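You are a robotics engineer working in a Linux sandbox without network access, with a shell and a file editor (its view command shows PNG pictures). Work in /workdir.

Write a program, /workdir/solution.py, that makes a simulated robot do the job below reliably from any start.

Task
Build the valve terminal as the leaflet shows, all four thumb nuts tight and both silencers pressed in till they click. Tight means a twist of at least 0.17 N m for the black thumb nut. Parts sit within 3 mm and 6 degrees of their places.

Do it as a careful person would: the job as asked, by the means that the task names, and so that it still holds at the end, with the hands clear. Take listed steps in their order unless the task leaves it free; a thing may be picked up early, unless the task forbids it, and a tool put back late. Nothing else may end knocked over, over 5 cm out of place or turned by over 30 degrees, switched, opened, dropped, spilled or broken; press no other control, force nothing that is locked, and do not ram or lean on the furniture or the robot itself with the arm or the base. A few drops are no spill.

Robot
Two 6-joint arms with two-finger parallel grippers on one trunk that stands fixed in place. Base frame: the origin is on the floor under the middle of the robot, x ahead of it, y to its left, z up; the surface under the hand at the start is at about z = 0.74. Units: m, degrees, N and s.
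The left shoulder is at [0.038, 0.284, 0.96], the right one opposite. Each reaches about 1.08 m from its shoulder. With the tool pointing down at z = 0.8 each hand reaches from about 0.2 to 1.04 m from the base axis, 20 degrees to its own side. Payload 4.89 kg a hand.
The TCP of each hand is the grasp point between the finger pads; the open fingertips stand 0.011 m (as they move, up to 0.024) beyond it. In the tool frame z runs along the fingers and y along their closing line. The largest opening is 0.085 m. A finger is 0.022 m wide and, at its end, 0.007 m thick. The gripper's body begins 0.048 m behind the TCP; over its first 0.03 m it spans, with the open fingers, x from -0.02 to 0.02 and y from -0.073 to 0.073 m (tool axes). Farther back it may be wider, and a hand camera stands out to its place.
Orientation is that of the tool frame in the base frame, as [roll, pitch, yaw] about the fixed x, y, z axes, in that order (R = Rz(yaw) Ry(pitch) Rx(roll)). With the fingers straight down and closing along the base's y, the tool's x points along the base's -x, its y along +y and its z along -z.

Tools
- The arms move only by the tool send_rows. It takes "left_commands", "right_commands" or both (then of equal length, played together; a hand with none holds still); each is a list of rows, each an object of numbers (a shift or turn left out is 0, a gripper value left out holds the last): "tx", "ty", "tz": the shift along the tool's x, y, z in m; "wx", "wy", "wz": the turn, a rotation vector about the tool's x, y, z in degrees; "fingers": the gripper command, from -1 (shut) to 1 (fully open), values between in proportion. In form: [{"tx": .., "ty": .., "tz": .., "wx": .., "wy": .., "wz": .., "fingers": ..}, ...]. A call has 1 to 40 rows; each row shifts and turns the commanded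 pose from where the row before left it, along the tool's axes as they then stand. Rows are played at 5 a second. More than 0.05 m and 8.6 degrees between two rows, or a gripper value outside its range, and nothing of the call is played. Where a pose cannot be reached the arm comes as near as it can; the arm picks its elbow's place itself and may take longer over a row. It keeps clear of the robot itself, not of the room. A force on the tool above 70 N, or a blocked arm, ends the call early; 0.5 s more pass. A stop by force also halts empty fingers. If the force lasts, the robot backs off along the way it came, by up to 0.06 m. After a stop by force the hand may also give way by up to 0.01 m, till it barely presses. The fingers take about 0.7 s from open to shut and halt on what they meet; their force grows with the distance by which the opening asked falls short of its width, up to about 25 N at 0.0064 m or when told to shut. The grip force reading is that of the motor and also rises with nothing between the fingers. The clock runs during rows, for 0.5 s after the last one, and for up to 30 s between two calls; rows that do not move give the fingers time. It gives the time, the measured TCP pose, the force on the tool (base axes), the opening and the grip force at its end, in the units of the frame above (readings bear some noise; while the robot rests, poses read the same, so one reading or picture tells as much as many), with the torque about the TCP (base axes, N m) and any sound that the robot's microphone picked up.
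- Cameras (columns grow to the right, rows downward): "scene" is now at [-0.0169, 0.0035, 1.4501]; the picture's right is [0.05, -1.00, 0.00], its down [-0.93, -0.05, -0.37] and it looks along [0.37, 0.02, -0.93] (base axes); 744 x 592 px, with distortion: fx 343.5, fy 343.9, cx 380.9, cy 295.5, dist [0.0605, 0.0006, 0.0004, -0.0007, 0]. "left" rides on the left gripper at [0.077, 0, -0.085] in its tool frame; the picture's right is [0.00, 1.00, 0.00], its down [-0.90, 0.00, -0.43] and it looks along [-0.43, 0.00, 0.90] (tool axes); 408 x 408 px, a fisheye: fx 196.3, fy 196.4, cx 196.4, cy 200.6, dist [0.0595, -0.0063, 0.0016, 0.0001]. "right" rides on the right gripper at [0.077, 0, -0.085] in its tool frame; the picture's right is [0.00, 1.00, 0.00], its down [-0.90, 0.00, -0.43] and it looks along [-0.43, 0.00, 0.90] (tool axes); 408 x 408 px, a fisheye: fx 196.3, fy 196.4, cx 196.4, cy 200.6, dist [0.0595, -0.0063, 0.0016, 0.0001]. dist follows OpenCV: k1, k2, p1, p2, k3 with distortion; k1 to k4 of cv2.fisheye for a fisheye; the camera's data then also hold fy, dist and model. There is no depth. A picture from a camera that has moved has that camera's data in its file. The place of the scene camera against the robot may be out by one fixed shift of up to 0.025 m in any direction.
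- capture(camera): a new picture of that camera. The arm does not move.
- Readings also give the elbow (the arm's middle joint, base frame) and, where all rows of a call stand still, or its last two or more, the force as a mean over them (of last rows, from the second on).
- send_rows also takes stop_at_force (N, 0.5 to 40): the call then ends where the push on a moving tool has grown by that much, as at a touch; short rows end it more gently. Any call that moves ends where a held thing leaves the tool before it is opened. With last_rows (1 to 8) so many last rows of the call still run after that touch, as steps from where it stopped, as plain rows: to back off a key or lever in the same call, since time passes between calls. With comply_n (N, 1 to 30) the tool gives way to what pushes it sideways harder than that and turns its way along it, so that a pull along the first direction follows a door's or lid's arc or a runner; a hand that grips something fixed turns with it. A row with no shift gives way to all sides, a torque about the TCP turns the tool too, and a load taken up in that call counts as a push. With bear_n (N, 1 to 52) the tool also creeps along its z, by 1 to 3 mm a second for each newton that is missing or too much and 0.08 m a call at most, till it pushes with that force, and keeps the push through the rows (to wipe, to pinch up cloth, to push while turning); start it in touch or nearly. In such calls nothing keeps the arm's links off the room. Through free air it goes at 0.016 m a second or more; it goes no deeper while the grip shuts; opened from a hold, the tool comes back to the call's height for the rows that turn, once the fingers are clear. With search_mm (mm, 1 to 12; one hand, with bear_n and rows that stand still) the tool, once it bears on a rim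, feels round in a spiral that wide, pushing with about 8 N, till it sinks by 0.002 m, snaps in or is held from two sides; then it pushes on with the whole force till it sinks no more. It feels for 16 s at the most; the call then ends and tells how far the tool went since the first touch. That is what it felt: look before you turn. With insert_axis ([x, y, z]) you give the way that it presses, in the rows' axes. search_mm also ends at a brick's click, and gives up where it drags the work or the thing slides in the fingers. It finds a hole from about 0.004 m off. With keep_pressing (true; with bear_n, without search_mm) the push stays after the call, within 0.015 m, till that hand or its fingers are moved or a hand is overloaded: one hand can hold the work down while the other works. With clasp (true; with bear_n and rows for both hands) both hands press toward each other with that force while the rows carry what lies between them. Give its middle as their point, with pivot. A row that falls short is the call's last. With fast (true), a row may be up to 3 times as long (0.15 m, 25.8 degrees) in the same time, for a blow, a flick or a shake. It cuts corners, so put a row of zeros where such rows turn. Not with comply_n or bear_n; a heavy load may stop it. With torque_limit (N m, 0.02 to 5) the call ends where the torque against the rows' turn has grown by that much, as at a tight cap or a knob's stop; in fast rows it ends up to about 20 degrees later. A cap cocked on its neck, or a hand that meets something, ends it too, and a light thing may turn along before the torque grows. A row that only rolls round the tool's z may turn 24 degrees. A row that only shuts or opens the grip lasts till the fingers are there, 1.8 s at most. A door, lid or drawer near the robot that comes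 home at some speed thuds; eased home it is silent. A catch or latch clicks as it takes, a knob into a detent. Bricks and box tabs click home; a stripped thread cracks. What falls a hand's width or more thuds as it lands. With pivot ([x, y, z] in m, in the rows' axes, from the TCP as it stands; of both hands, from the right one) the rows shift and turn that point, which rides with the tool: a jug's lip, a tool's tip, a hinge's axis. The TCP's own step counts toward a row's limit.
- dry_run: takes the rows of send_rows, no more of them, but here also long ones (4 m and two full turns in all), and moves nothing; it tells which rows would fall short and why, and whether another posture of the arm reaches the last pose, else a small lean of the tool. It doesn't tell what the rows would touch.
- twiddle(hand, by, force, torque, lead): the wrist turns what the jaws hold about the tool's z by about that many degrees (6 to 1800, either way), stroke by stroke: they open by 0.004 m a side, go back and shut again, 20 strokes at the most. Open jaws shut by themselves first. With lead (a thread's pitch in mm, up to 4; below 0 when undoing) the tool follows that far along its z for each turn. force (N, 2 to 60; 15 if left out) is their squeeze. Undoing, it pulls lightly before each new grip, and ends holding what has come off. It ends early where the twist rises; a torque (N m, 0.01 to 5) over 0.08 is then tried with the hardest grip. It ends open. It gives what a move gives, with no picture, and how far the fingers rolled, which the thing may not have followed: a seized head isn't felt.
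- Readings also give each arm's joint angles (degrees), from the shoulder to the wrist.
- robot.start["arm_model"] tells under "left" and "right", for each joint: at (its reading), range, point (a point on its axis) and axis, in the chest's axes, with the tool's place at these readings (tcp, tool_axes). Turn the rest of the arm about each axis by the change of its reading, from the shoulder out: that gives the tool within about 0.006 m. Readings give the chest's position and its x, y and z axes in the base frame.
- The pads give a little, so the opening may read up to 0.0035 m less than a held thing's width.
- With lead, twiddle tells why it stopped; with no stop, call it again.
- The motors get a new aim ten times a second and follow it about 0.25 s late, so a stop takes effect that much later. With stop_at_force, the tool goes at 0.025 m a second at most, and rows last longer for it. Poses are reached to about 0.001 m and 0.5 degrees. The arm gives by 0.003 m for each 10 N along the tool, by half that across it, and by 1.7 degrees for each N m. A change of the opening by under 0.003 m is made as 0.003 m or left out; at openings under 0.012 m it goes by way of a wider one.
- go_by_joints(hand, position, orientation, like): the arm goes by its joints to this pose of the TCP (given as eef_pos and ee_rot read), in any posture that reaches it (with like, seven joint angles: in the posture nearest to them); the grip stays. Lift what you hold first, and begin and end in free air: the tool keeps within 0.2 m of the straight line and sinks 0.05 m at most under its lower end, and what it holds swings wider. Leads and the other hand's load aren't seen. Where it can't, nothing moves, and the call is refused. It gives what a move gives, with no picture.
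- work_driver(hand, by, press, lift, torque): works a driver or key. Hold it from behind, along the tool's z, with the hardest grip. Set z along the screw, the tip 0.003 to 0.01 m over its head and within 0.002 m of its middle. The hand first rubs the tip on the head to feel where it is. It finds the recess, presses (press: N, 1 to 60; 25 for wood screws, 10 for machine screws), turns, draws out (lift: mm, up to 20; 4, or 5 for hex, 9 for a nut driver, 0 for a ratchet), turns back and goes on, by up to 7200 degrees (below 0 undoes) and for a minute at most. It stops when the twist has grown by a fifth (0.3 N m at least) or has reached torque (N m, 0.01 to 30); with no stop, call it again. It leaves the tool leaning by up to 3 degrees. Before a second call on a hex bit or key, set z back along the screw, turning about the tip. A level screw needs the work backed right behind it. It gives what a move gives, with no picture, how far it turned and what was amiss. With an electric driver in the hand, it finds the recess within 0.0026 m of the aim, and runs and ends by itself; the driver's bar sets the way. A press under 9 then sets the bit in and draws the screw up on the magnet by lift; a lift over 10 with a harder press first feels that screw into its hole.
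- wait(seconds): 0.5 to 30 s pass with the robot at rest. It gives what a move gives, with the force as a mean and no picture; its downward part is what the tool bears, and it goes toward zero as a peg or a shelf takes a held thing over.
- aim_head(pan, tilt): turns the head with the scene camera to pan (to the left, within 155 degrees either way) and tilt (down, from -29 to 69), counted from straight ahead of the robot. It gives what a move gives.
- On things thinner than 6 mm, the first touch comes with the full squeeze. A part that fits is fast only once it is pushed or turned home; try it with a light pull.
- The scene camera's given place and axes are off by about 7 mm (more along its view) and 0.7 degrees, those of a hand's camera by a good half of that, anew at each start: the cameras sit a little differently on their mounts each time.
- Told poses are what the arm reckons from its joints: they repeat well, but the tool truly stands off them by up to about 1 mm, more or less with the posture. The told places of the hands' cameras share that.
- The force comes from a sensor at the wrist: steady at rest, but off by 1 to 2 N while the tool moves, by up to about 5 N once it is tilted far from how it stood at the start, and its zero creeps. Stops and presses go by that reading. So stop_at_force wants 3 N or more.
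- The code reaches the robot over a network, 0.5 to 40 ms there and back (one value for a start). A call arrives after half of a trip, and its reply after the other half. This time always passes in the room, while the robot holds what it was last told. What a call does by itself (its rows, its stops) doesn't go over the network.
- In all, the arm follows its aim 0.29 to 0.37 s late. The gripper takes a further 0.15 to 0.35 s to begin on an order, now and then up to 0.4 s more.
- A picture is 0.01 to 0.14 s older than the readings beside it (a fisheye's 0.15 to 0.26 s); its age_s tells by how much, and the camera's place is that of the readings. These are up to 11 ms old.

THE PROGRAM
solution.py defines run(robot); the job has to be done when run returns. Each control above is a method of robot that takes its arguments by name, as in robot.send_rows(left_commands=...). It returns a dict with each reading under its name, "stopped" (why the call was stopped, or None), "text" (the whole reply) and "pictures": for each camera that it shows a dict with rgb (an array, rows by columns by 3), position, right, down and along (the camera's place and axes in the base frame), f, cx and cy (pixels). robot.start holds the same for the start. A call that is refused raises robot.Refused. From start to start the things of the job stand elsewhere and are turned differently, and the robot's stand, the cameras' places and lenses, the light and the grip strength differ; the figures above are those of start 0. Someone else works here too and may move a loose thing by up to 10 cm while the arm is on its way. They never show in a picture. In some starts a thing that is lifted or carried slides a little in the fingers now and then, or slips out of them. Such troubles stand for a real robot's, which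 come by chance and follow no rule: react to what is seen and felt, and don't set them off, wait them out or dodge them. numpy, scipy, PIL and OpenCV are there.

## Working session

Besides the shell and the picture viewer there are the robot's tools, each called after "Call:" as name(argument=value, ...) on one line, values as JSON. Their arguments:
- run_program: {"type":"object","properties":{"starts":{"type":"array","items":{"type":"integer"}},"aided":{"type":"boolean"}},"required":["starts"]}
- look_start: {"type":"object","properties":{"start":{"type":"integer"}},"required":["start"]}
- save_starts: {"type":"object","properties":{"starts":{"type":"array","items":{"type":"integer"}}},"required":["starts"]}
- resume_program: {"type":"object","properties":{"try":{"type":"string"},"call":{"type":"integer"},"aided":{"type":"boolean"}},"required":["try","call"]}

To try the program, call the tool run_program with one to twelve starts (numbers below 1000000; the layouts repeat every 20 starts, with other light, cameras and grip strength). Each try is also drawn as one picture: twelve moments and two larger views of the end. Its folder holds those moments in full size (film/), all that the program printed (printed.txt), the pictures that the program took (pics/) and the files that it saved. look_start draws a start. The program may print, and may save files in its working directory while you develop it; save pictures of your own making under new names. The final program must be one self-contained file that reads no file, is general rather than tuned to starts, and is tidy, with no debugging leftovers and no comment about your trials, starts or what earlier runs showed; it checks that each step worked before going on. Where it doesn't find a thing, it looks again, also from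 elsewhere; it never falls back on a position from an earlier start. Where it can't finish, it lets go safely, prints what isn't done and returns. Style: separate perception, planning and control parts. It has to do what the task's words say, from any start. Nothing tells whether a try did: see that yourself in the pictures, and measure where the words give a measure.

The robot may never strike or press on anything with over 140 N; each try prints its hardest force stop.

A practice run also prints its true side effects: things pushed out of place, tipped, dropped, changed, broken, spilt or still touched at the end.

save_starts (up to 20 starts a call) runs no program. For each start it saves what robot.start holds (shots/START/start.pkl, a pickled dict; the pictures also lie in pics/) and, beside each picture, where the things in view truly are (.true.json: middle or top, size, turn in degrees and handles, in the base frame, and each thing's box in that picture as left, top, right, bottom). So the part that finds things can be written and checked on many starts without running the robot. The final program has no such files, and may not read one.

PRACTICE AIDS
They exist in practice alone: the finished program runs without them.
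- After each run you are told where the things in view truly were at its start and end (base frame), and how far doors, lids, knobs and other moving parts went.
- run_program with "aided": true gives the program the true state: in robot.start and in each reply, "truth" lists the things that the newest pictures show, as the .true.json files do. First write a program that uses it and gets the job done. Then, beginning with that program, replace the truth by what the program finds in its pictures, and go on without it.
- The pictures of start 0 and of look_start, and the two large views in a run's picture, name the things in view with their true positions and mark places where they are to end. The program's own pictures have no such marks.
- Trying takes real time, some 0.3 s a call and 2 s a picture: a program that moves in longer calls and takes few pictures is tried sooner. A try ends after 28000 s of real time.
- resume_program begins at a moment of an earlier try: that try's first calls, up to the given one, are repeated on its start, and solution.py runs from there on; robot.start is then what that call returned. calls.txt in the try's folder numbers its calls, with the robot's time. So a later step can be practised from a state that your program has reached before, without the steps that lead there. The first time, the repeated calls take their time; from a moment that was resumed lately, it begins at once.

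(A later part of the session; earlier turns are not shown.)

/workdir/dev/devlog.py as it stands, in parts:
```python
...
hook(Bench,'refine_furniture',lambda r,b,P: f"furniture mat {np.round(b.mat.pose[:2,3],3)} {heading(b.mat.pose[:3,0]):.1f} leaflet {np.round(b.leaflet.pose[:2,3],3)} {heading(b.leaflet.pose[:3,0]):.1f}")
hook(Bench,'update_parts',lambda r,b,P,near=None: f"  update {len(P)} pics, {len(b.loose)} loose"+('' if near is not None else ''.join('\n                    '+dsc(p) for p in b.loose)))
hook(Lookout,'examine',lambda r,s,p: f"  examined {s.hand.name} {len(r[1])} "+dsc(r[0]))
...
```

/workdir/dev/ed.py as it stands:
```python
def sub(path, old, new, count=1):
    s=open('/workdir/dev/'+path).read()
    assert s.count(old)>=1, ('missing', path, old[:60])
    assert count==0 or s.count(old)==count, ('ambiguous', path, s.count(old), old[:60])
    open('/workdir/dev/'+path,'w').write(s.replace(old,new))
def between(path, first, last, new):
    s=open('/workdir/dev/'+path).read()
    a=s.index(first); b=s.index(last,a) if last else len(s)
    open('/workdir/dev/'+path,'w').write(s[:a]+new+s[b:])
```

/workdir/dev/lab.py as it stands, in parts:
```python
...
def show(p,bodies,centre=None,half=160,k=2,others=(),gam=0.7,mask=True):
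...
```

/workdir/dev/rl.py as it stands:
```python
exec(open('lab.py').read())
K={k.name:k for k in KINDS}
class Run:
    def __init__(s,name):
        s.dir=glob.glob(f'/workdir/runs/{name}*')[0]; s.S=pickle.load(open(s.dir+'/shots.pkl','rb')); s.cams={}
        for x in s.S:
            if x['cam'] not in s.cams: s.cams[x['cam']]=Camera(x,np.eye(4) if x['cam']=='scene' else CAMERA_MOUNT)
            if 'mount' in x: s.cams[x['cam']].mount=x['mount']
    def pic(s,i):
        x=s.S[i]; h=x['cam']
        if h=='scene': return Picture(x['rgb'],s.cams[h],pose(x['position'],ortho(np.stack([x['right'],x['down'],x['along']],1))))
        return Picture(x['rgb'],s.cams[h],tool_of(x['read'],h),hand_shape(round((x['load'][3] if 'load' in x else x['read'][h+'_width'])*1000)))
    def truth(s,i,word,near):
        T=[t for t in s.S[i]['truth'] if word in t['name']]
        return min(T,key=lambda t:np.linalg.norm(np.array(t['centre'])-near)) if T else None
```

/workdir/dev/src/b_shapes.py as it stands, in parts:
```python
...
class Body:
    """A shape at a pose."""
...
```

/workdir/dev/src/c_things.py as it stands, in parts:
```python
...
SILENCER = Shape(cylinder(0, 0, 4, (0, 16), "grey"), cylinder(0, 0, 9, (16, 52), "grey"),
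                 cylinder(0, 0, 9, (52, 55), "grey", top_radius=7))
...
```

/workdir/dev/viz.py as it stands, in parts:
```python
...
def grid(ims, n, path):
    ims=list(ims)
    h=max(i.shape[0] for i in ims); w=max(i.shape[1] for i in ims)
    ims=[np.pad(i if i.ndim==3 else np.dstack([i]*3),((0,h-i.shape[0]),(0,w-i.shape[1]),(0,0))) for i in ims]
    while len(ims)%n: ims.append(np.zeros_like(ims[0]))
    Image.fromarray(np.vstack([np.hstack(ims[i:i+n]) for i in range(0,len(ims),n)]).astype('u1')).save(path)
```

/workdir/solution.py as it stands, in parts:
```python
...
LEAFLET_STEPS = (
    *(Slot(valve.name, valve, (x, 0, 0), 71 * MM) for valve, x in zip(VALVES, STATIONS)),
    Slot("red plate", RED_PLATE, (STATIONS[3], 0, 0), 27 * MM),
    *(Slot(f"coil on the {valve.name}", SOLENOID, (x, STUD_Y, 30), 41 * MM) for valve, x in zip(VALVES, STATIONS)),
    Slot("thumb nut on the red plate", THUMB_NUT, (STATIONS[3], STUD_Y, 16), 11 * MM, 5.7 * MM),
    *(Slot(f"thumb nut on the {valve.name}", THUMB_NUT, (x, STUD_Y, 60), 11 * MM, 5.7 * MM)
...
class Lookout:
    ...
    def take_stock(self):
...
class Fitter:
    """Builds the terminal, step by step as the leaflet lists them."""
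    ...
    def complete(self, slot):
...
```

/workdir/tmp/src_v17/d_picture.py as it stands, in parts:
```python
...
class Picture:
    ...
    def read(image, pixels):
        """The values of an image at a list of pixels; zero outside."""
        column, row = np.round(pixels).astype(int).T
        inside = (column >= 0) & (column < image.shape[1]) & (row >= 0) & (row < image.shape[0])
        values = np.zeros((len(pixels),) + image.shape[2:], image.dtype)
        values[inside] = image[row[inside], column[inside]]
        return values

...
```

Call:
run_program(starts=[1,2,3,7,8,9,12], aided=true)

```text
start 1: the program crashed; ended at 171 s after 118 calls; force stops 0; side effects: none; picture: runs/020_start1/film.png
truly, at the start (base frame, m): valve manifold middle [0.52, 0.049, 0.806], turned 96.0 degrees; blue valve middle [0.656, 0.231, 0.774], turned 141.0 degrees; solenoid coil middle [0.522, 0.401, 0.767], turned -25.0 degrees; green valve middle [0.671, -0.032, 0.774], turned 60.0 degrees; solenoid coil middle [0.615, 0.39, 0.767], turned -120.0 degrees; orange valve middle [0.63, 0.479, 0.772], turned -10.0 degrees; solenoid coil middle [0.396, 0.191, 0.767], turned 28.0 degrees; red blanking plate middle [0.664, -0.321, 0.76], turned -12.0 degrees; black thumb nut middle [0.559, -0.26, 0.759], turned -105.0 degrees; black thumb nut middle [0.396, -0.032, 0.759], turned -149.0 degrees; black thumb nut middle [0.59, -0.192, 0.759], turned -157.0 degrees; black thumb nut middle [0.438, -0.258, 0.759], turned 144.0 degrees; white silencer middle [0.465, -0.201, 0.779], turned 4.0 degrees; white silencer middle [0.687, 0.046, 0.779], turned -78.0 degrees; valve terminal leaflet middle [0.83, 0.185, 0.873], turned -91.0 degrees; valve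 terminal board middle [0.542, 0.063, 0.755], turned -88.0 degrees
truly, at the end (base frame, m): valve manifold middle [0.52, 0.049, 0.806], turned 96.0 degrees; blue valve middle [0.656, 0.231, 0.774], turned 141.0 degrees; solenoid coil middle [0.522, 0.401, 0.767], turned -25.0 degrees; green valve middle [0.671, -0.032, 0.774], turned 60.0 degrees; solenoid coil middle [0.615, 0.39, 0.767], turned -120.0 degrees; orange valve middle [0.63, 0.479, 0.772], turned -10.0 degrees; solenoid coil middle [0.396, 0.191, 0.767], turned 28.0 degrees; red blanking plate middle [0.664, -0.321, 0.76], turned -12.0 degrees; black thumb nut middle [0.559, -0.26, 0.759], turned -105.0 degrees; black thumb nut middle [0.396, -0.032, 0.759], turned -149.0 degrees; black thumb nut middle [0.59, -0.192, 0.759], turned -157.0 degrees; black thumb nut middle [0.438, -0.258, 0.759], turned 144.0 degrees; white silencer middle [0.465, -0.201, 0.779], turned 4.0 degrees; white silencer middle [0.687, 0.046, 0.779], turned -78.0 degrees
Not done: blue valve, green valve, orange valve, red plate, coil on the blue valve, coil on the green valve, coil on the orange valve, thumb nut on the red plate, thumb nut on the blue valve, thumb nut on the green valve, thumb nut on the orange valve, silencer 1, silencer 2
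Traceback (most recent call last):
  File "solution.py", line 2006, in run
    try: _run(SPY)
         ~~~~^^^^^
  File "solution.py", line 1921, in run
    fitter.build()
    ~~~~~~~~~~~~^^
  File "solution.py", line 1618, in build
    self.complete(slot)
    ~~~~~~~~~~~~~^^^^^^
  File "solution.py", line 1956, in g
    r=f(*a,**k)
  File "solution.py", line 1628, in complete
    self.advance(slot)
    ~~~~~~~~~~~~^^^^^^
  File "solution.py", line 1671, in advance
    if not self.transfer(part, slot):
           ~~~~~~~~~~~~~^^^^^^^^^^^^
  File "solution.py", line 1682, in transfer
    part, pictures = self.lookout.examine(part)
                     ~~~~~~~~~~~~~~~~~~~~^^^^^^
  File "solution.py", line 1956, in g
    r=f(*a,**k)
  File "solution.py", line 1572, in examine
    self.bench.update_parts(pictures, point, [part])
    ~~~~~~~~~~~~~~~~~~~~~~~^^^^^^^^^^^^^^^^^^^^^^^^^
  File "solution.py", line 1958, in g
    m=after(r,*a,**k)
TypeError: <lambda>() takes from 3 to 4 positional arguments but 5 were given

start 2: the program crashed; ended at 191 s after 128 calls; force stops 0; side effects: none; picture: runs/020_start2/film.png
truly, at the start (base frame, m): valve manifold middle [0.437, -0.139, 0.806], turned -89.0 degrees; blue valve middle [0.451, 0.136, 0.774], turned -84.0 degrees; solenoid coil middle [0.242, -0.149, 0.767], turned -135.0 degrees; green valve middle [0.333, 0.192, 0.774], turned -87.0 degrees; solenoid coil middle [0.242, 0.152, 0.767], turned -39.0 degrees; orange valve middle [0.472, 0.243, 0.774], turned -22.0 degrees; solenoid coil middle [0.54, 0.186, 0.767], turned -97.0 degrees; red blanking plate middle [0.416, -0.371, 0.76], turned -46.0 degrees; black thumb nut middle [0.244, -0.068, 0.759], turned -5.0 degrees; black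 thumb nut middle [0.311, -0.167, 0.759], turned 163.0 degrees; black thumb nut middle [0.539, -0.281, 0.759], turned 76.0 degrees; black thumb nut middle [0.259, -0.239, 0.759], turned 80.0 degrees; white silencer middle [0.53, -0.157, 0.779], turned -50.0 degrees; white silencer middle [0.488, -0.546, 0.767], turned -143.0 degrees; valve terminal leaflet middle [0.672, -0.185, 0.873], turned -91.0 degrees; valve terminal board middle [0.387, -0.141, 0.755], turned -89.0 degrees
truly, at the end (base frame, m): valve manifold middle [0.437, -0.139, 0.806], turned -89.0 degrees; blue valve middle [0.451, 0.136, 0.774], turned -84.0 degrees; solenoid coil middle [0.242, -0.149, 0.767], turned -135.0 degrees; green valve middle [0.333, 0.192, 0.774], turned -87.0 degrees; solenoid coil middle [0.242, 0.152, 0.767], turned -39.0 degrees; orange valve middle [0.472, 0.243, 0.774], turned -22.0 degrees; solenoid coil middle [0.54, 0.186, 0.767], turned -97.0 degrees; red blanking plate middle [0.416, -0.371, 0.76], turned -46.0 degrees; black thumb nut middle [0.244, -0.068, 0.759], turned -5.0 degrees; black thumb nut middle [0.311, -0.167, 0.759], turned 163.0 degrees; black thumb nut middle [0.539, -0.281, 0.759], turned 76.0 degrees; black thumb nut middle [0.259, -0.239, 0.759], turned 80.0 degrees; white silencer middle [0.53, -0.157, 0.779], turned -50.0 degrees; white silencer middle [0.488, -0.546, 0.767], turned -143.0 degrees
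Not done: blue valve, green valve, orange valve, red plate, coil on the blue valve, coil on the green valve, coil on the orange valve, thumb nut on the red plate, thumb nut on the blue valve, thumb nut on the green valve, thumb nut on the orange valve, silencer 1, silencer 2
Traceback (most recent call last):
  File "solution.py", line 2006, in run
    try: _run(SPY)
         ~~~~^^^^^
  File "solution.py", line 1921, in run
    fitter.build()
    ~~~~~~~~~~~~^^
  File "solution.py", line 1618, in build
    self.complete(slot)
    ~~~~~~~~~~~~~^^^^^^
  File "solution.py", line 1956, in g
    r=f(*a,**k)
  File "solution.py", line 1628, in complete
    self.advance(slot)
    ~~~~~~~~~~~~^^^^^^
  File "solution.py", line 1671, in advance
    if not self.transfer(part, slot):
           ~~~~~~~~~~~~~^^^^^^^^^^^^
  File "solution.py", line 1682, in transfer
    part, pictures = self.lookout.examine(part)
                     ~~~~~~~~~~~~~~~~~~~~^^^^^^
  File "solution.py", line 1956, in g
    r=f(*a,**k)
  File "solution.py", line 1572, in examine
    self.bench.update_parts(pictures, point, [part])
    ~~~~~~~~~~~~~~~~~~~~~~~^^^^^^^^^^^^^^^^^^^^^^^^^
  File "solution.py", line 1958, in g
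    m=after(r,*a,**k)
TypeError: <lambda>() takes from 3 to 4 positional arguments but 5 were given

start 3: the program crashed; ended at 172 s after 115 calls; force stops 0; side effects: none; picture: runs/020_start3/film.png
truly, at the start (base frame, m): valve manifold middle [0.583, 0.08, 0.806], turned -90.0 degrees; blue valve middle [0.634, 0.297, 0.774], turned 95.0 degrees; solenoid coil middle [0.592, 0.347, 0.767], turned 80.0 degrees; green valve middle [0.409, 0.226, 0.774], turned -141.0 degrees; solenoid coil middle [0.487, 0.235, 0.767], turned -177.0 degrees; orange valve middle [0.461, 0.31, 0.774], turned -100.0 degrees; solenoid coil middle [0.435, 0.117, 0.767], turned 107.0 degrees; red blanking plate middle [0.393, -0.116, 0.76], turned -26.0 degrees; black thumb nut middle [0.451, -0.33, 0.752], turned 111.0 degrees; black thumb nut middle [0.632, -0.279, 0.759], turned 34.0 degrees; black thumb nut middle [0.544, -0.132, 0.759], turned 15.0 degrees; black thumb nut middle [0.487, 0.019, 0.759], turned 36.0 degrees; white silencer middle [0.688, -0.165, 0.779], turned -88.0 degrees; white silencer middle [0.406, -0.015, 0.779], turned 77.0 degrees; valve terminal board middle [0.533, 0.08, 0.755], turned -90.0 degrees; valve terminal leaflet middle [0.864, 0.011, 0.873], turned -83.0 degrees
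truly, at the end (base frame, m): valve manifold middle [0.583, 0.08, 0.806], turned -90.0 degrees; blue valve middle [0.634, 0.297, 0.774], turned 95.0 degrees; solenoid coil middle [0.592, 0.347, 0.767], turned 80.0 degrees; green valve middle [0.409, 0.226, 0.774], turned -141.0 degrees; solenoid coil middle [0.487, 0.235, 0.767], turned -177.0 degrees; orange valve middle [0.461, 0.31, 0.774], turned -100.0 degrees; solenoid coil middle [0.435, 0.117, 0.767], turned 107.0 degrees; red blanking plate middle [0.393, -0.116, 0.76], turned -26.0 degrees; black thumb nut middle [0.451, -0.33, 0.752], turned 111.0 degrees; black thumb nut middle [0.632, -0.279, 0.759], turned 34.0 degrees; black thumb nut middle [0.544, -0.132, 0.759], turned 15.0 degrees; black thumb nut middle [0.487, 0.019, 0.759], turned 36.0 degrees; white silencer middle [0.688, -0.165, 0.779], turned -88.0 degrees; white silencer middle [0.406, -0.015, 0.779], turned 77.0 degrees
Not done: blue valve, green valve, orange valve, red plate, coil on the blue valve, coil on the green valve, coil on the orange valve, thumb nut on the red plate, thumb nut on the blue valve, thumb nut on the green valve, thumb nut on the orange valve, silencer 1, silencer 2
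Traceback (most recent call last):
  File "solution.py", line 2006, in run
    try: _run(SPY)
         ~~~~^^^^^
  File "solution.py", line 1921, in run
    fitter.build()
    ~~~~~~~~~~~~^^
  File "solution.py", line 1618, in build
    self.complete(slot)
    ~~~~~~~~~~~~~^^^^^^
  File "solution.py", line 1956, in g
    r=f(*a,**k)
  File "solution.py", line 1628, in complete
    self.advance(slot)
    ~~~~~~~~~~~~^^^^^^
  File "solution.py", line 1671, in advance
    if not self.transfer(part, slot):
           ~~~~~~~~~~~~~^^^^^^^^^^^^
  File "solution.py", line 1682, in transfer
    part, pictures = self.lookout.examine(part)
                     ~~~~~~~~~~~~~~~~~~~~^^^^^^
  File "solution.py", line 1956, in g
    r=f(*a,**k)
  File "solution.py", line 1572, in examine
    self.bench.update_parts(pictures, point, [part])
    ~~~~~~~~~~~~~~~~~~~~~~~^^^^^^^^^^^^^^^^^^^^^^^^^
  File "solution.py", line 1958, in g
    m=after(r,*a,**k)
TypeError: <lambda>() takes from 3 to 4 positional arguments but 5 were given

start 7: the program crashed; ended at 176 s after 123 calls; force stops 0; side effects: none; picture: runs/020_start7/film.png
truly, at the start (base frame, m): valve manifold middle [0.439, -0.016, 0.806], turned 20.0 degrees; blue valve middle [0.428, 0.213, 0.774], turned -5.0 degrees; solenoid coil middle [0.333, 0.193, 0.767], turned -101.0 degrees; green valve middle [0.583, 0.157, 0.774], turned -128.0 degrees; solenoid coil middle [0.451, 0.355, 0.767], turned 135.0 degrees; orange valve middle [0.356, 0.334, 0.774], turned 91.0 degrees; solenoid coil middle [0.495, 0.177, 0.767], turned 22.0 degrees; red blanking plate middle [0.463, -0.403, 0.76], turned 116.0 degrees; black thumb nut middle [0.525, -0.189, 0.759], turned -21.0 degrees; black thumb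 nut middle [0.468, -0.294, 0.759], turned -67.0 degrees; black thumb nut middle [0.32, -0.308, 0.759], turned -132.0 degrees; black thumb nut middle [0.315, -0.411, 0.759], turned -130.0 degrees; white silencer middle [0.505, -0.327, 0.779], turned -94.0 degrees; white silencer middle [0.323, -0.209, 0.779], turned 98.0 degrees; valve terminal leaflet middle [0.79, -0.084, 0.873], turned -100.0 degrees; valve terminal board middle [0.451, -0.037, 0.755], turned -93.0 degrees
truly, at the end (base frame, m): valve manifold middle [0.439, -0.016, 0.806], turned 20.0 degrees; blue valve middle [0.428, 0.213, 0.774], turned -5.0 degrees; solenoid coil middle [0.333, 0.193, 0.767], turned -101.0 degrees; green valve middle [0.583, 0.157, 0.774], turned -128.0 degrees; solenoid coil middle [0.451, 0.355, 0.767], turned 135.0 degrees; orange valve middle [0.356, 0.334, 0.774], turned 91.0 degrees; solenoid coil middle [0.495, 0.177, 0.767], turned 22.0 degrees; red blanking plate middle [0.463, -0.403, 0.76], turned 116.0 degrees; black thumb nut middle [0.525, -0.189, 0.759], turned -21.0 degrees; black thumb nut middle [0.468, -0.294, 0.759], turned -67.0 degrees; black thumb nut middle [0.32, -0.308, 0.759], turned -132.0 degrees; black thumb nut middle [0.315, -0.411, 0.759], turned -130.0 degrees; white silencer middle [0.505, -0.327, 0.779], turned -94.0 degrees; white silencer middle [0.323, -0.209, 0.779], turned 98.0 degrees
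Not done: blue valve, green valve, orange valve, red plate, coil on the blue valve, coil on the green valve, coil on the orange valve, thumb nut on the red plate, thumb nut on the blue valve, thumb nut on the green valve, thumb nut on the orange valve, silencer 1, silencer 2
Traceback (most recent call last):
  File "solution.py", line 2006, in run
    try: _run(SPY)
         ~~~~^^^^^
  File "solution.py", line 1921, in run
    fitter.build()
    ~~~~~~~~~~~~^^
  File "solution.py", line 1618, in build
    self.complete(slot)
    ~~~~~~~~~~~~~^^^^^^
  File "solution.py", line 1956, in g
    r=f(*a,**k)
  File "solution.py", line 1628, in complete
    self.advance(slot)
    ~~~~~~~~~~~~^^^^^^
  File "solution.py", line 1671, in advance
    if not self.transfer(part, slot):
           ~~~~~~~~~~~~~^^^^^^^^^^^^
  File "solution.py", line 1682, in transfer
    part, pictures = self.lookout.examine(part)
                     ~~~~~~~~~~~~~~~~~~~~^^^^^^
  File "solution.py", line 1956, in g
    r=f(*a,**k)
  File "solution.py", line 1572, in examine
    self.bench.update_parts(pictures, point, [part])
    ~~~~~~~~~~~~~~~~~~~~~~~^^^^^^^^^^^^^^^^^^^^^^^^^
  File "solution.py", line 1958, in g
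    m=after(r,*a,**k)
TypeError: <lambda>() takes from 3 to 4 positional arguments but 5 were given

start 8: the program crashed; ended at 176 s after 120 calls; force stops 0; side effects: none; picture: runs/020_start8/film.png
truly, at the start (base frame, m): valve manifold middle [0.512, 0.051, 0.806], turned 174.0 degrees; blue valve middle [0.431, 0.41, 0.774], turned -9.0 degrees; solenoid coil middle [0.588, 0.405, 0.767], turned -86.0 degrees; green valve middle [0.626, 0.276, 0.774], turned 101.0 degrees; solenoid coil middle [0.635, 0.329, 0.767], turned 96.0 degrees; orange valve middle [0.352, 0.404, 0.774], turned -172.0 degrees; solenoid coil middle [0.4, 0.187, 0.767], turned -34.0 degrees; red blanking plate middle [0.385, -0.073, 0.76], turned -86.0 degrees; black thumb nut middle [0.642, -0.076, 0.759], turned 159.0 degrees; black thumb nut middle [0.605, -0.17, 0.759], turned -6.0 degrees; black thumb nut middle [0.604, -0.319, 0.759], turned 105.0 degrees; black thumb nut middle [0.589, -0.241, 0.759], turned 90.0 degrees; white silencer middle [0.408, -0.318, 0.779], turned -48.0 degrees; white silencer middle [0.362, -0.165, 0.779], turned 6.0 degrees; valve terminal leaflet middle [0.817, -0.076, 0.873], turned -97.0 degrees; valve terminal board middle [0.483, 0.01, 0.755], turned -89.0 degrees
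truly, at the end (base frame, m): valve manifold middle [0.512, 0.051, 0.806], turned 174.0 degrees; blue valve middle [0.431, 0.41, 0.774], turned -9.0 degrees; solenoid coil middle [0.588, 0.405, 0.767], turned -86.0 degrees; green valve middle [0.626, 0.276, 0.774], turned 101.0 degrees; solenoid coil middle [0.635, 0.329, 0.767], turned 96.0 degrees; orange valve middle [0.352, 0.404, 0.774], turned -172.0 degrees; solenoid coil middle [0.4, 0.187, 0.767], turned -34.0 degrees; red blanking plate middle [0.385, -0.073, 0.76], turned -86.0 degrees; black thumb nut middle [0.642, -0.076, 0.759], turned 159.0 degrees; black thumb nut middle [0.605, -0.17, 0.759], turned -6.0 degrees; black thumb nut middle [0.604, -0.319, 0.759], turned 105.0 degrees; black thumb nut middle [0.589, -0.241, 0.759], turned 90.0 degrees; white silencer middle [0.408, -0.318, 0.779], turned -48.0 degrees; white silencer middle [0.362, -0.165, 0.779], turned 6.0 degrees
Not done: blue valve, green valve, orange valve, red plate, coil on the blue valve, coil on the green valve, coil on the orange valve, thumb nut on the red plate, thumb nut on the blue valve, thumb nut on the green valve, thumb nut on the orange valve, silencer 1, silencer 2
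Traceback (most recent call last):
  File "solution.py", line 2006, in run
    try: _run(SPY)
         ~~~~^^^^^
  File "solution.py", line 1921, in run
    fitter.build()
    ~~~~~~~~~~~~^^
  File "solution.py", line 1618, in build
    self.complete(slot)
    ~~~~~~~~~~~~~^^^^^^
  File "solution.py", line 1956, in g
    r=f(*a,**k)
  File "solution.py", line 1628, in complete
    self.advance(slot)
    ~~~~~~~~~~~~^^^^^^
  File "solution.py", line 1671, in advance
    if not self.transfer(part, slot):
           ~~~~~~~~~~~~~^^^^^^^^^^^^
  File "solution.py", line 1682, in transfer
    part, pictures = self.lookout.examine(part)
                     ~~~~~~~~~~~~~~~~~~~~^^^^^^
  File "solution.py", line 1956, in g
    r=f(*a,**k)
  File "solution.py", line 1572, in examine
    self.bench.update_parts(pictures, point, [part])
    ~~~~~~~~~~~~~~~~~~~~~~~^^^^^^^^^^^^^^^^^^^^^^^^^
  File "solution.py", line 1958, in g
    m=after(r,*a,**k)
TypeError: <lambda>() takes from 3 to 4 positional arguments but 5 were given

start 9: the program crashed; ended at 176 s after 120 calls; force stops 0; side effects: none; picture: runs/020_start9/film.png
truly, at the start (base frame, m): valve manifold middle [0.49, -0.023, 0.805], turned 178.0 degrees; blue valve middle [0.552, 0.121, 0.774], turned 103.0 degrees; solenoid coil middle [0.498, 0.275, 0.767], turned 61.0 degrees; green valve middle [0.443, 0.164, 0.774], turned 81.0 degrees; solenoid coil middle [0.297, 0.019, 0.767], turned 119.0 degrees; orange valve middle [0.311, 0.373, 0.774], turned 14.0 degrees; solenoid coil middle [0.572, 0.465, 0.754], turned -45.0 degrees; red blanking plate middle [0.605, -0.238, 0.758], turned -66.0 degrees; black thumb nut middle [0.386, 0.112, 0.759], turned 47.0 degrees; black thumb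 nut middle [0.398, -0.183, 0.759], turned -141.0 degrees; black thumb nut middle [0.392, -0.382, 0.75], turned -1.0 degrees; black thumb nut middle [0.483, -0.354, 0.759], turned 27.0 degrees; white silencer middle [0.281, -0.191, 0.779], turned -149.0 degrees; white silencer middle [0.334, -0.303, 0.779], turned 39.0 degrees; valve terminal leaflet middle [0.789, -0.027, 0.873], turned -86.0 degrees; valve terminal board middle [0.433, 0.03, 0.755], turned -90.0 degrees
truly, at the end (base frame, m): valve manifold middle [0.49, -0.023, 0.805], turned 178.0 degrees; blue valve middle [0.552, 0.121, 0.774], turned 103.0 degrees; solenoid coil middle [0.498, 0.275, 0.767], turned 61.0 degrees; green valve middle [0.443, 0.164, 0.774], turned 81.0 degrees; solenoid coil middle [0.297, 0.019, 0.767], turned 119.0 degrees; orange valve middle [0.311, 0.373, 0.774], turned 14.0 degrees; solenoid coil middle [0.572, 0.465, 0.754], turned -45.0 degrees; red blanking plate middle [0.605, -0.238, 0.758], turned -66.0 degrees; black thumb nut middle [0.386, 0.112, 0.759], turned 47.0 degrees; black thumb nut middle [0.398, -0.183, 0.759], turned -141.0 degrees; black thumb nut middle [0.392, -0.382, 0.75], turned -1.0 degrees; black thumb nut middle [0.483, -0.354, 0.759], turned 27.0 degrees; white silencer middle [0.281, -0.191, 0.779], turned -149.0 degrees; white silencer middle [0.334, -0.303, 0.779], turned 39.0 degrees
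Not done: blue valve, green valve, orange valve, red plate, coil on the blue valve, coil on the green valve, coil on the orange valve, thumb nut on the red plate, thumb nut on the blue valve, thumb nut on the green valve, thumb nut on the orange valve, silencer 1, silencer 2
Traceback (most recent call last):
  File "solution.py", line 2006, in run
    try: _run(SPY)
         ~~~~^^^^^
  File "solution.py", line 1921, in run
    fitter.build()
    ~~~~~~~~~~~~^^
  File "solution.py", line 1618, in build
    self.complete(slot)
    ~~~~~~~~~~~~~^^^^^^
  File "solution.py", line 1956, in g
    r=f(*a,**k)
  File "solution.py", line 1628, in complete
    self.advance(slot)
    ~~~~~~~~~~~~^^^^^^
  File "solution.py", line 1671, in advance
    if not self.transfer(part, slot):
           ~~~~~~~~~~~~~^^^^^^^^^^^^
  File "solution.py", line 1682, in transfer
    part, pictures = self.lookout.examine(part)
                     ~~~~~~~~~~~~~~~~~~~~^^^^^^
  File "solution.py", line 1956, in g
    r=f(*a,**k)
  File "solution.py", line 1572, in examine
    self.bench.update_parts(pictures, point, [part])
    ~~~~~~~~~~~~~~~~~~~~~~~^^^^^^^^^^^^^^^^^^^^^^^^^
  File "solution.py", line 1958, in g
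    m=after(r,*a,**k)
TypeError: <lambda>() takes from 3 to 4 positional arguments but 5 were given

start 12: the program crashed; ended at 171 s after 112 calls; force stops 0; side effects: none; picture: runs/020_start12/film.png
truly, at the start (base frame, m): valve manifold middle [0.429, -0.015, 0.806], turned -90.0 degrees; blue valve middle [0.253, 0.058, 0.774], turned -86.0 degrees; solenoid coil middle [0.412, 0.371, 0.767], turned 49.0 degrees; green valve middle [0.558, 0.11, 0.77], turned -33.0 degrees; solenoid coil middle [0.526, 0.368, 0.767], turned 165.0 degrees; orange valve middle [0.327, 0.253, 0.774], turned -106.0 degrees; solenoid coil middle [0.575, 0.206, 0.754], turned -104.0 degrees; red blanking plate middle [0.398, -0.239, 0.76], turned 23.0 degrees; black thumb nut middle [0.319, -0.116, 0.759], turned 151.0 degrees; black thumb nut middle [0.29, -0.05, 0.759], turned -53.0 degrees; black thumb nut middle [0.259, -0.387, 0.759], turned 98.0 degrees; black thumb nut middle [0.24, -0.17, 0.759], turned -63.0 degrees; white silencer middle [0.584, -0.041, 0.749], turned 99.0 degrees; white silencer middle [0.524, -0.323, 0.779], turned 134.0 degrees; valve terminal leaflet middle [0.728, -0.08, 0.873], turned -87.0 degrees; valve terminal board middle [0.379, -0.015, 0.755], turned -90.0 degrees
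truly, at the end (base frame, m): valve manifold middle [0.429, -0.015, 0.806], turned -90.0 degrees; blue valve middle [0.253, 0.058, 0.774], turned -86.0 degrees; solenoid coil middle [0.412, 0.371, 0.767], turned 49.0 degrees; green valve middle [0.558, 0.11, 0.77], turned -33.0 degrees; solenoid coil middle [0.526, 0.368, 0.767], turned 165.0 degrees; orange valve middle [0.327, 0.253, 0.774], turned -106.0 degrees; solenoid coil middle [0.575, 0.206, 0.754], turned -104.0 degrees; red blanking plate middle [0.398, -0.239, 0.76], turned 23.0 degrees; black thumb nut middle [0.319, -0.116, 0.759], turned 151.0 degrees; black thumb nut middle [0.29, -0.05, 0.759], turned -53.0 degrees; black thumb nut middle [0.259, -0.387, 0.759], turned 98.0 degrees; black thumb nut middle [0.24, -0.17, 0.759], turned -63.0 degrees; white silencer middle [0.584, -0.041, 0.749], turned 99.0 degrees; white silencer middle [0.524, -0.323, 0.779], turned 134.0 degrees
Not done: blue valve, green valve, orange valve, red plate, coil on the blue valve, coil on the green valve, coil on the orange valve, thumb nut on the red plate, thumb nut on the blue valve, thumb nut on the green valve, thumb nut on the orange valve, silencer 1, silencer 2
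Traceback (most recent call last):
  File "solution.py", line 2006, in run
    try: _run(SPY)
         ~~~~^^^^^
  File "solution.py", line 1921, in run
    fitter.build()
    ~~~~~~~~~~~~^^
  File "solution.py", line 1618, in build
    self.complete(slot)
    ~~~~~~~~~~~~~^^^^^^
  File "solution.py", line 1956, in g
    r=f(*a,**k)
  File "solution.py", line 1628, in complete
    self.advance(slot)
    ~~~~~~~~~~~~^^^^^^
  File "solution.py", line 1671, in advance
    if not self.transfer(part, slot):
           ~~~~~~~~~~~~~^^^^^^^^^^^^
  File "solution.py", line 1682, in transfer
    part, pictures = self.lookout.examine(part)
                     ~~~~~~~~~~~~~~~~~~~~^^^^^^
  File "solution.py", line 1956, in g
    r=f(*a,**k)
  File "solution.py", line 1572, in examine
    self.bench.update_parts(pictures, point, [part])
    ~~~~~~~~~~~~~~~~~~~~~~~^^^^^^^^^^^^^^^^^^^^^^^^^
  File "solution.py", line 1958, in g
    m=after(r,*a,**k)
TypeError: <lambda>() takes from 3 to 4 positional arguments but 5 were given
```

```bash
cd /workdir/dev; python3 - <<'EOF'
from ed import *
d='devlog.py'
sub(d,"lambda r,b,P,near=None:","lambda r,b,P,near=None,h=():")
sub(d,'''            m=after(r,*a,**k)
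''','''            try: m=after(r,*a,**k)
            except Exception as e: m=f'hook {name} {e!r}'
''')
EOF
cat > smoke.py <<'EOF'
def _b(s):
    s.lookout.take_stock()
    for i in (3,7,11,12): s.complete(LEAFLET_STEPS[i]); s.done.append(LEAFLET_STEPS[i])
Fitter.build=_b
EOF
cat src/*.py devlog.py smoke.py > ../solution.py; pkill -f "free -m"; sort -k3 -n ../tmp/mem.txt | tail -1
```

```text
Mem:            3984        2261        1585          13         368        1723
```

Call:
run_program(starts=[6], aided=true)

```text
start 6: the program ran to its end; ended at 970 s after 632 calls; force stops 0; side effects: none; picture: runs/021_start6/film.png
truly, at the start (base frame, m): valve manifold middle [0.482, 0.031, 0.806], turned -89.0 degrees; blue valve middle [0.632, 0.339, 0.753], turned -158.0 degrees; solenoid coil middle [0.287, 0.301, 0.767], turned 23.0 degrees; green valve middle [0.435, 0.237, 0.774], turned 77.0 degrees; solenoid coil middle [0.364, 0.451, 0.76], turned -33.0 degrees; orange valve middle [0.462, 0.299, 0.774], turned -91.0 degrees; solenoid coil middle [0.295, 0.187, 0.767], turned 153.0 degrees; red blanking plate middle [0.335, 0.027, 0.76], turned 18.0 degrees; black thumb nut middle [0.324, -0.346, 0.759], turned 118.0 degrees; black thumb nut middle [0.558, -0.227, 0.759], turned 123.0 degrees; black thumb nut middle [0.493, -0.316, 0.759], turned -175.0 degrees; black thumb nut middle [0.603, -0.1, 0.752], turned -63.0 degrees; white silencer middle [0.329, -0.09, 0.779], turned 27.0 degrees; white silencer middle [0.413, -0.407, 0.749], turned -4.0 degrees; valve terminal leaflet middle [0.772, 0.012, 0.873], turned -86.0 degrees; valve terminal board middle [0.432, 0.031, 0.755], turned -89.0 degrees
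truly, at the end (base frame, m): valve manifold middle [0.482, 0.031, 0.806], turned -89.0 degrees; blue valve middle [0.632, 0.339, 0.753], turned -158.0 degrees; solenoid coil middle [0.287, 0.301, 0.767], turned 23.0 degrees; green valve middle [0.435, 0.237, 0.774], turned 77.0 degrees; solenoid coil middle [0.364, 0.451, 0.76], turned -33.0 degrees; orange valve middle [0.462, 0.299, 0.774], turned -91.0 degrees; solenoid coil middle [0.295, 0.187, 0.767], turned 153.0 degrees; red blanking plate middle [0.483, -0.02, 0.798], turned -90.0 degrees; black thumb nut middle [0.324, -0.346, 0.759], turned 118.0 degrees; black thumb nut middle [0.558, -0.227, 0.759], turned 123.0 degrees; black thumb nut middle [0.494, -0.316, 0.759], turned -175.0 degrees; black thumb nut middle [0.507, -0.02, 0.813], turned -126.0 degrees; white silencer middle [0.508, -0.078, 0.82], turned 32.0 degrees; white silencer middle [0.458, -0.079, 0.82], turned 36.0 degrees
silencer 2: the silencer is not in its port
Not done: blue valve, green valve, orange valve, coil on the blue valve, coil on the green valve, coil on the orange valve, thumb nut on the blue valve, thumb nut on the green valve, thumb nut on the orange valve
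```

```bash
cd /workdir/runs; awk '/== red plate/,0' 021_start6/log.txt | grep -v "update\|confirm" | cut -c1-170 | head -120
```

```text
 104  129.4 p22  == red plate   cpu 54
 112  167.1 p24    examined left 2 red plate [0.335 0.027 0.76 ] tilt 0 q 0.92 [err [ 0.4 -0.1  0.4] yaw -0.5 tilt 0.0/0]
 116  172.7 p24    plan left w 26 c 0.00 lean 0>0 final True [ 0.483 -0.021  0.789]
 124  184.6 p25    took w 0.026 f 26.4
 128  190.8 p26    load d [0. 0. 0.] [0. 0. 0.] [err [0.  0.1 0.3] yaw -0.1 tilt 0.3/1]
 128  190.8 p26    track 0.68 d [-0.7 -0.9] -0.41
 132  197.0 p27    load d [0. 0. 0.] [0. 0. 0.] [err [ 0.1 -0.7  0.7] yaw 0.4 tilt 0.3/1]
 132  197.0 p27    track 0.65 d [0.3 0.1] 0.16
 134  201.4 p27      feel False short [ 0.6  0.2 -0.1] F [0.2, -0.3, -0.8]
 136  207.6 p27      feel True short [0.8 0.  6.4] F [0.4, -0.4, 0.8]
 140  211.4 p28    track 0.65 d [0.  0.3] -0.10
 140  211.4 p28    misfit 0.7 0.3
 140  211.4 p28  == thumb nut on the red plate   cpu 58
 162  252.3 p32    examined left 4 thumb nut [ 0.603 -0.101  0.752] tilt 56 q 0.69 [err [-0.4 -0.5  0.2] yaw 149.0 tilt 56.2/55]
 166  265.8 p32    plan left w 25 c 0.18 lean 26>30 final False [ 0.454 -0.189  0.752]
 175  279.2 p33    took w 0.0243 f 26.0
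 181  292.4 p33      feel True short [ 0.3 -0.3  8.1] F [1.0, -0.2, 0.2]
 183  294.9 p33    set down
 191  301.3 p35    examined left 2 thumb nut [ 0.455 -0.19   0.759] tilt 0 q 0.83 [err [0.1 0.1 0.5] yaw -45.8 tilt 0.2/0]
 195  305.3 p35    plan left w 25 c 0.00 lean 0>0 final True [ 0.506 -0.02   0.805]
 203  317.5 p36    took w 0.0239 f 26.2
 207  320.9 p37    load d [0. 0. 0.] [0. 0. 0.] [err [ 0.4 -0.1 -0.3] yaw -45.7 tilt 0.2/0]
 207  320.9 p37    track 0.60 d [0.6 0.4] 0.02
 211  326.7 p38    load d [0. 0. 0.] [0. 0. 0.] [err [0.6 0.3 0.1] yaw -45.7 tilt 0.2/0]
 211  326.7 p38    track 0.61 d [-0.2  0.2] 0.02
 213  331.2 p38      feel True short [-0.  -0.2  0.7] F [-0.1, -0.4, 0.4]
 214  332.6 p38      feel True short [-0.  -0.2  6. ] F [-0.1, -0.4, 0.8]
 218  336.4 p39    track 0.65 d [ 0.2 -0.2] -0.01
 223  342.1 p40    track 0.61 d [-0.2  0.5] -0.07
 321  508.0 p40      roll 126: 38 True limit 0.10 F [0.5, -1.3, -0.2] w 0.0243 8.5
 328  518.6 p40      roll 120: 25 True limit 0.27 F [-0.3, -1.1, -0.3] w 0.0243 26.2
 335  528.6 p40      roll 120: 27 True limit 0.27 F [-0.3, 0.1, 0.5] w 0.0243 25.5
 337  531.4 p40  == silencer 1   cpu 81
 345  539.5 p42    examined left 2 silencer [ 0.329 -0.09   0.78 ] tilt 0 q 0.96 [err [0.5 0.1 1. ] yaw 118.2 tilt 0.0/0]
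 349  545.1 p42    plan left w 18 c 0.00 lean 0>0 final True [ 0.508 -0.078  0.791]
 357  557.0 p43    took w 0.0181 f 25.7
 361  560.4 p44    load d [0. 0. 0.] [0. 0. 0.] [err [-0.2  0.2  1. ] yaw 118.1 tilt 0.2/0]
 361  560.4 p44    track 0.61 d [ 0.2 -0.1] 0.16
 365  566.6 p45    load d [0. 0. 0.] [0. 0. 0.] [err [-0.3  0.1  0.6] yaw 118.1 tilt 0.2/0]
 365  566.6 p45    track 0.61 d [-0.2  0.2] -0.04
 367  570.9 p45      feel False short [ 0.1 -0.4  0.1] F [-0.1, -0.6, 0.1]
 368  574.2 p45      feel True short [-0.1 -0.6  5.2] F [0.0, -0.2, 0.9]
 372  578.0 p46    track 0.62 d [-0.   0.2] 0.01
 377  581.8 p47    track 0.68 d [-0.1 -0.5] -0.02
 379  586.7 p47      feel True short [ 0.5 -0.5  5.5] F [0.0, -0.6, 1.2]
 380  588.4 p47        ! send_rows ['heard: snap']
 380  588.4 p47      bear 20 snaps 1 z 0.8710 F [-3.8, 2.9, 20.0]
 384  593.7 p47  == silencer 2   cpu 86
 405  631.6 p51    examined right 4 silencer [ 0.413 -0.407  0.749] tilt 90 q 0.78 [err [-0.2 -0.3 -0.3] yaw 0.6 tilt 90.0/90]
 409  652.5 p51    plan right w 18 c 0.42 lean 45>45 final True [ 0.458 -0.078  0.791]
 417  664.7 p52    took w 0.0177 f 25.5
 421  672.1 p53    load d [0. 0. 0.] [0. 0. 0.] [err [-4.1  1.   0.5] yaw -79.7 tilt 0.3/11]
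 421  672.1 p53    track 0.64 d [-0.3  0.7] 0.62
 425  678.5 p54    load d [0. 0. 0.] [0. 0. 0.] [err [-4.   1.   0.3] yaw -79.3 tilt 0.2/11]
 425  678.5 p54    track 0.59 d [-0.3  0.7] -0.29
 429  684.6 p54      feel True short [-0.5  0.   6. ] F [0.3, 0.9, 2.4]
 431  688.5 p54      feel True short [-0.3  0.2  5.8] F [0.6, 1.0, 2.5]
 433  692.4 p54      feel True short [-0.3  0.6  5.6] F [0.2, 0.8, 2.6]
 435  696.9 p54      feel False short [ 0.5 -0.4  0.1] F [1.3, 0.9, 2.7]
 436  700.0 p54      feel True short [ 0.2 -0.1  4.6] F [1.0, 0.7, 3.6]
 440  703.8 p55    track 0.65 d [ 0.4 -0.3] 0.20
 445  709.8 p56    track 0.69 d [ 0.6 -0.7] -0.17
 447  715.7 p56      feel False short [0.7 0.8 1. ] F [0.5, 0.9, 1.2]
 450  719.9 p56  SETBACK the silencer is not in its port
 452  724.0 p56  sweep 1
 537  805.4 p74  furniture mat [0.432 0.032] -89.5 leaflet [0.772 0.011] -86.0
                    blue valve [0.632 0.339 0.753] tilt 90 q 0.69 [err [-0.3 -0.  -0.1] yaw -45.0 tilt 90.0/90]
                    green valve [0.436 0.237 0.775] tilt 0 q 0.85 [err [ 0.6 -0.5  0.6] yaw 0.4 tilt 0.0/0]
                    orange valve [0.461 0.299 0.774] tilt 0 q 0.75 [err [-0.6 -0.2  0.2] yaw -0.6 tilt 0.0/0]
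                    coil [0.296 0.187 0.767] tilt 0 q 0.71 [err [ 0.7  0.3 -0.3] yaw -0.2 tilt 0.0/0]
                    coil [0.364 0.451 0.759] tilt 23 q 0.69 [err [ 0.2 -0.4 -0.8] yaw 0.5 tilt 22.7/22]
                    coil [0.288 0.301 0.767] tilt 0 q 0.70 [err [ 0.5  0.3 -0.4] yaw -1.0 tilt 0.0/0]
                    thumb nut [ 0.324 -0.346  0.76 ] tilt 0 q 0.80 [err [-0.3  0.5  0.5] yaw 37.6 tilt 0.0/0]
                    thumb nut [ 0.558 -0.227  0.759] tilt 0 q 0.62 [err [-0.3 -0.1 -0.2] yaw 53.3 tilt 0.0/0]
                    thumb nut [ 0.493 -0.316  0.758] tilt 0 q 0.66 [err [-0.5  0.2 -1. ] yaw 28.7 tilt 0.0/0]
                    silencer [ 0.542 -0.183  0.761] tilt 90 q 0.93 [err [ 0.4  0.6 -0.3] yaw 179.7 tilt 90.0/90]
 555  840.2 p78    examined left 4 silencer [ 0.542 -0.184  0.761] tilt 90 q 0.92 [err [0.4 0.3 0.4] yaw 179.9 tilt 90.0/90]
 559  849.3 p78    plan left w 18 c 0.00 lean 0>0 final False [ 0.468 -0.212  0.761]
 567  861.0 p79    took w 0.0181 f 26.1
 571  868.0 p79      feel True short [ 0.4 -0.3  8.7] F [0.9, -0.5, 1.0]
 573  870.8 p79    set down
 589  895.7 p83    examined left 4 silencer [ 0.455 -0.188  0.761] tilt 90 q 0.96 [err [-0.3  0.4  0.2] yaw 179.4 tilt 90.0/90]
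 593  908.2 p83    plan left w 18 c 0.42 lean 45>45 final True [ 0.459 -0.079  0.791]
 601  920.3 p84    took w 0.0177 f 25.7
 605  927.2 p85    load d [0. 0. 0.] [0. 0. 0.] [err [-0.4  0.1  0.5] yaw -125.3 tilt 0.0/0]
 605  927.2 p85    track 0.71 d [ 1.1 -0.3] -0.25
 609  933.5 p86    load d [0. 0. 0.] [0. 0. 0.] [err [0.  0.1 0.4] yaw -125.3 tilt 0.0/0]
 609  933.5 p86    track 0.65 d [-0.9 -0. ] -0.10
 611  937.7 p86      feel False short [ 0.8  0.2 -0.7] F [0.9, -1.0, 0.8]
 612  940.7 p86      feel True short [0.4 0.1 4.3] F [0.4, -0.5, 1.9]
 616  944.5 p87    track 0.70 d [ 0.3 -0.1] 0.17
 621  950.7 p88    track 0.64 d [-0.2  0.6] -0.24
 623  955.9 p88      feel True short [-0.  -0.4  5.5] F [-0.3, -0.8, 0.6]
 624  957.6 p88        ! send_rows ['heard: snap']
 624  957.6 p88      bear 20 snaps 1 z 0.8711 F [-3.8, -0.1, 20.4]
 632  969.8 p88  END real 747 cpu 145 MB 442
```

```bash
cd /workdir/dev; cat > y4.py <<'EOF'
exec(open('rl.py').read())
ims=[]
for name,idx in (('021_start6',(53,54,55,85,86)),('017_start6',(153,160,167))):
    r=Run(name)
    for i in idx:
        p=r.pic(i); x=r.S[i]
        b=Body(SILENCER,p.carrier@x['load'][1]) if 'load' in x else b
        ims.append(show(p,[b],half=80,k=2,mask=False))
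grid(ims,4,'../tmp/a.png')
EOF
OMP_NUM_THREADS=1 python3 y4.py
```

```text
(no output)
```

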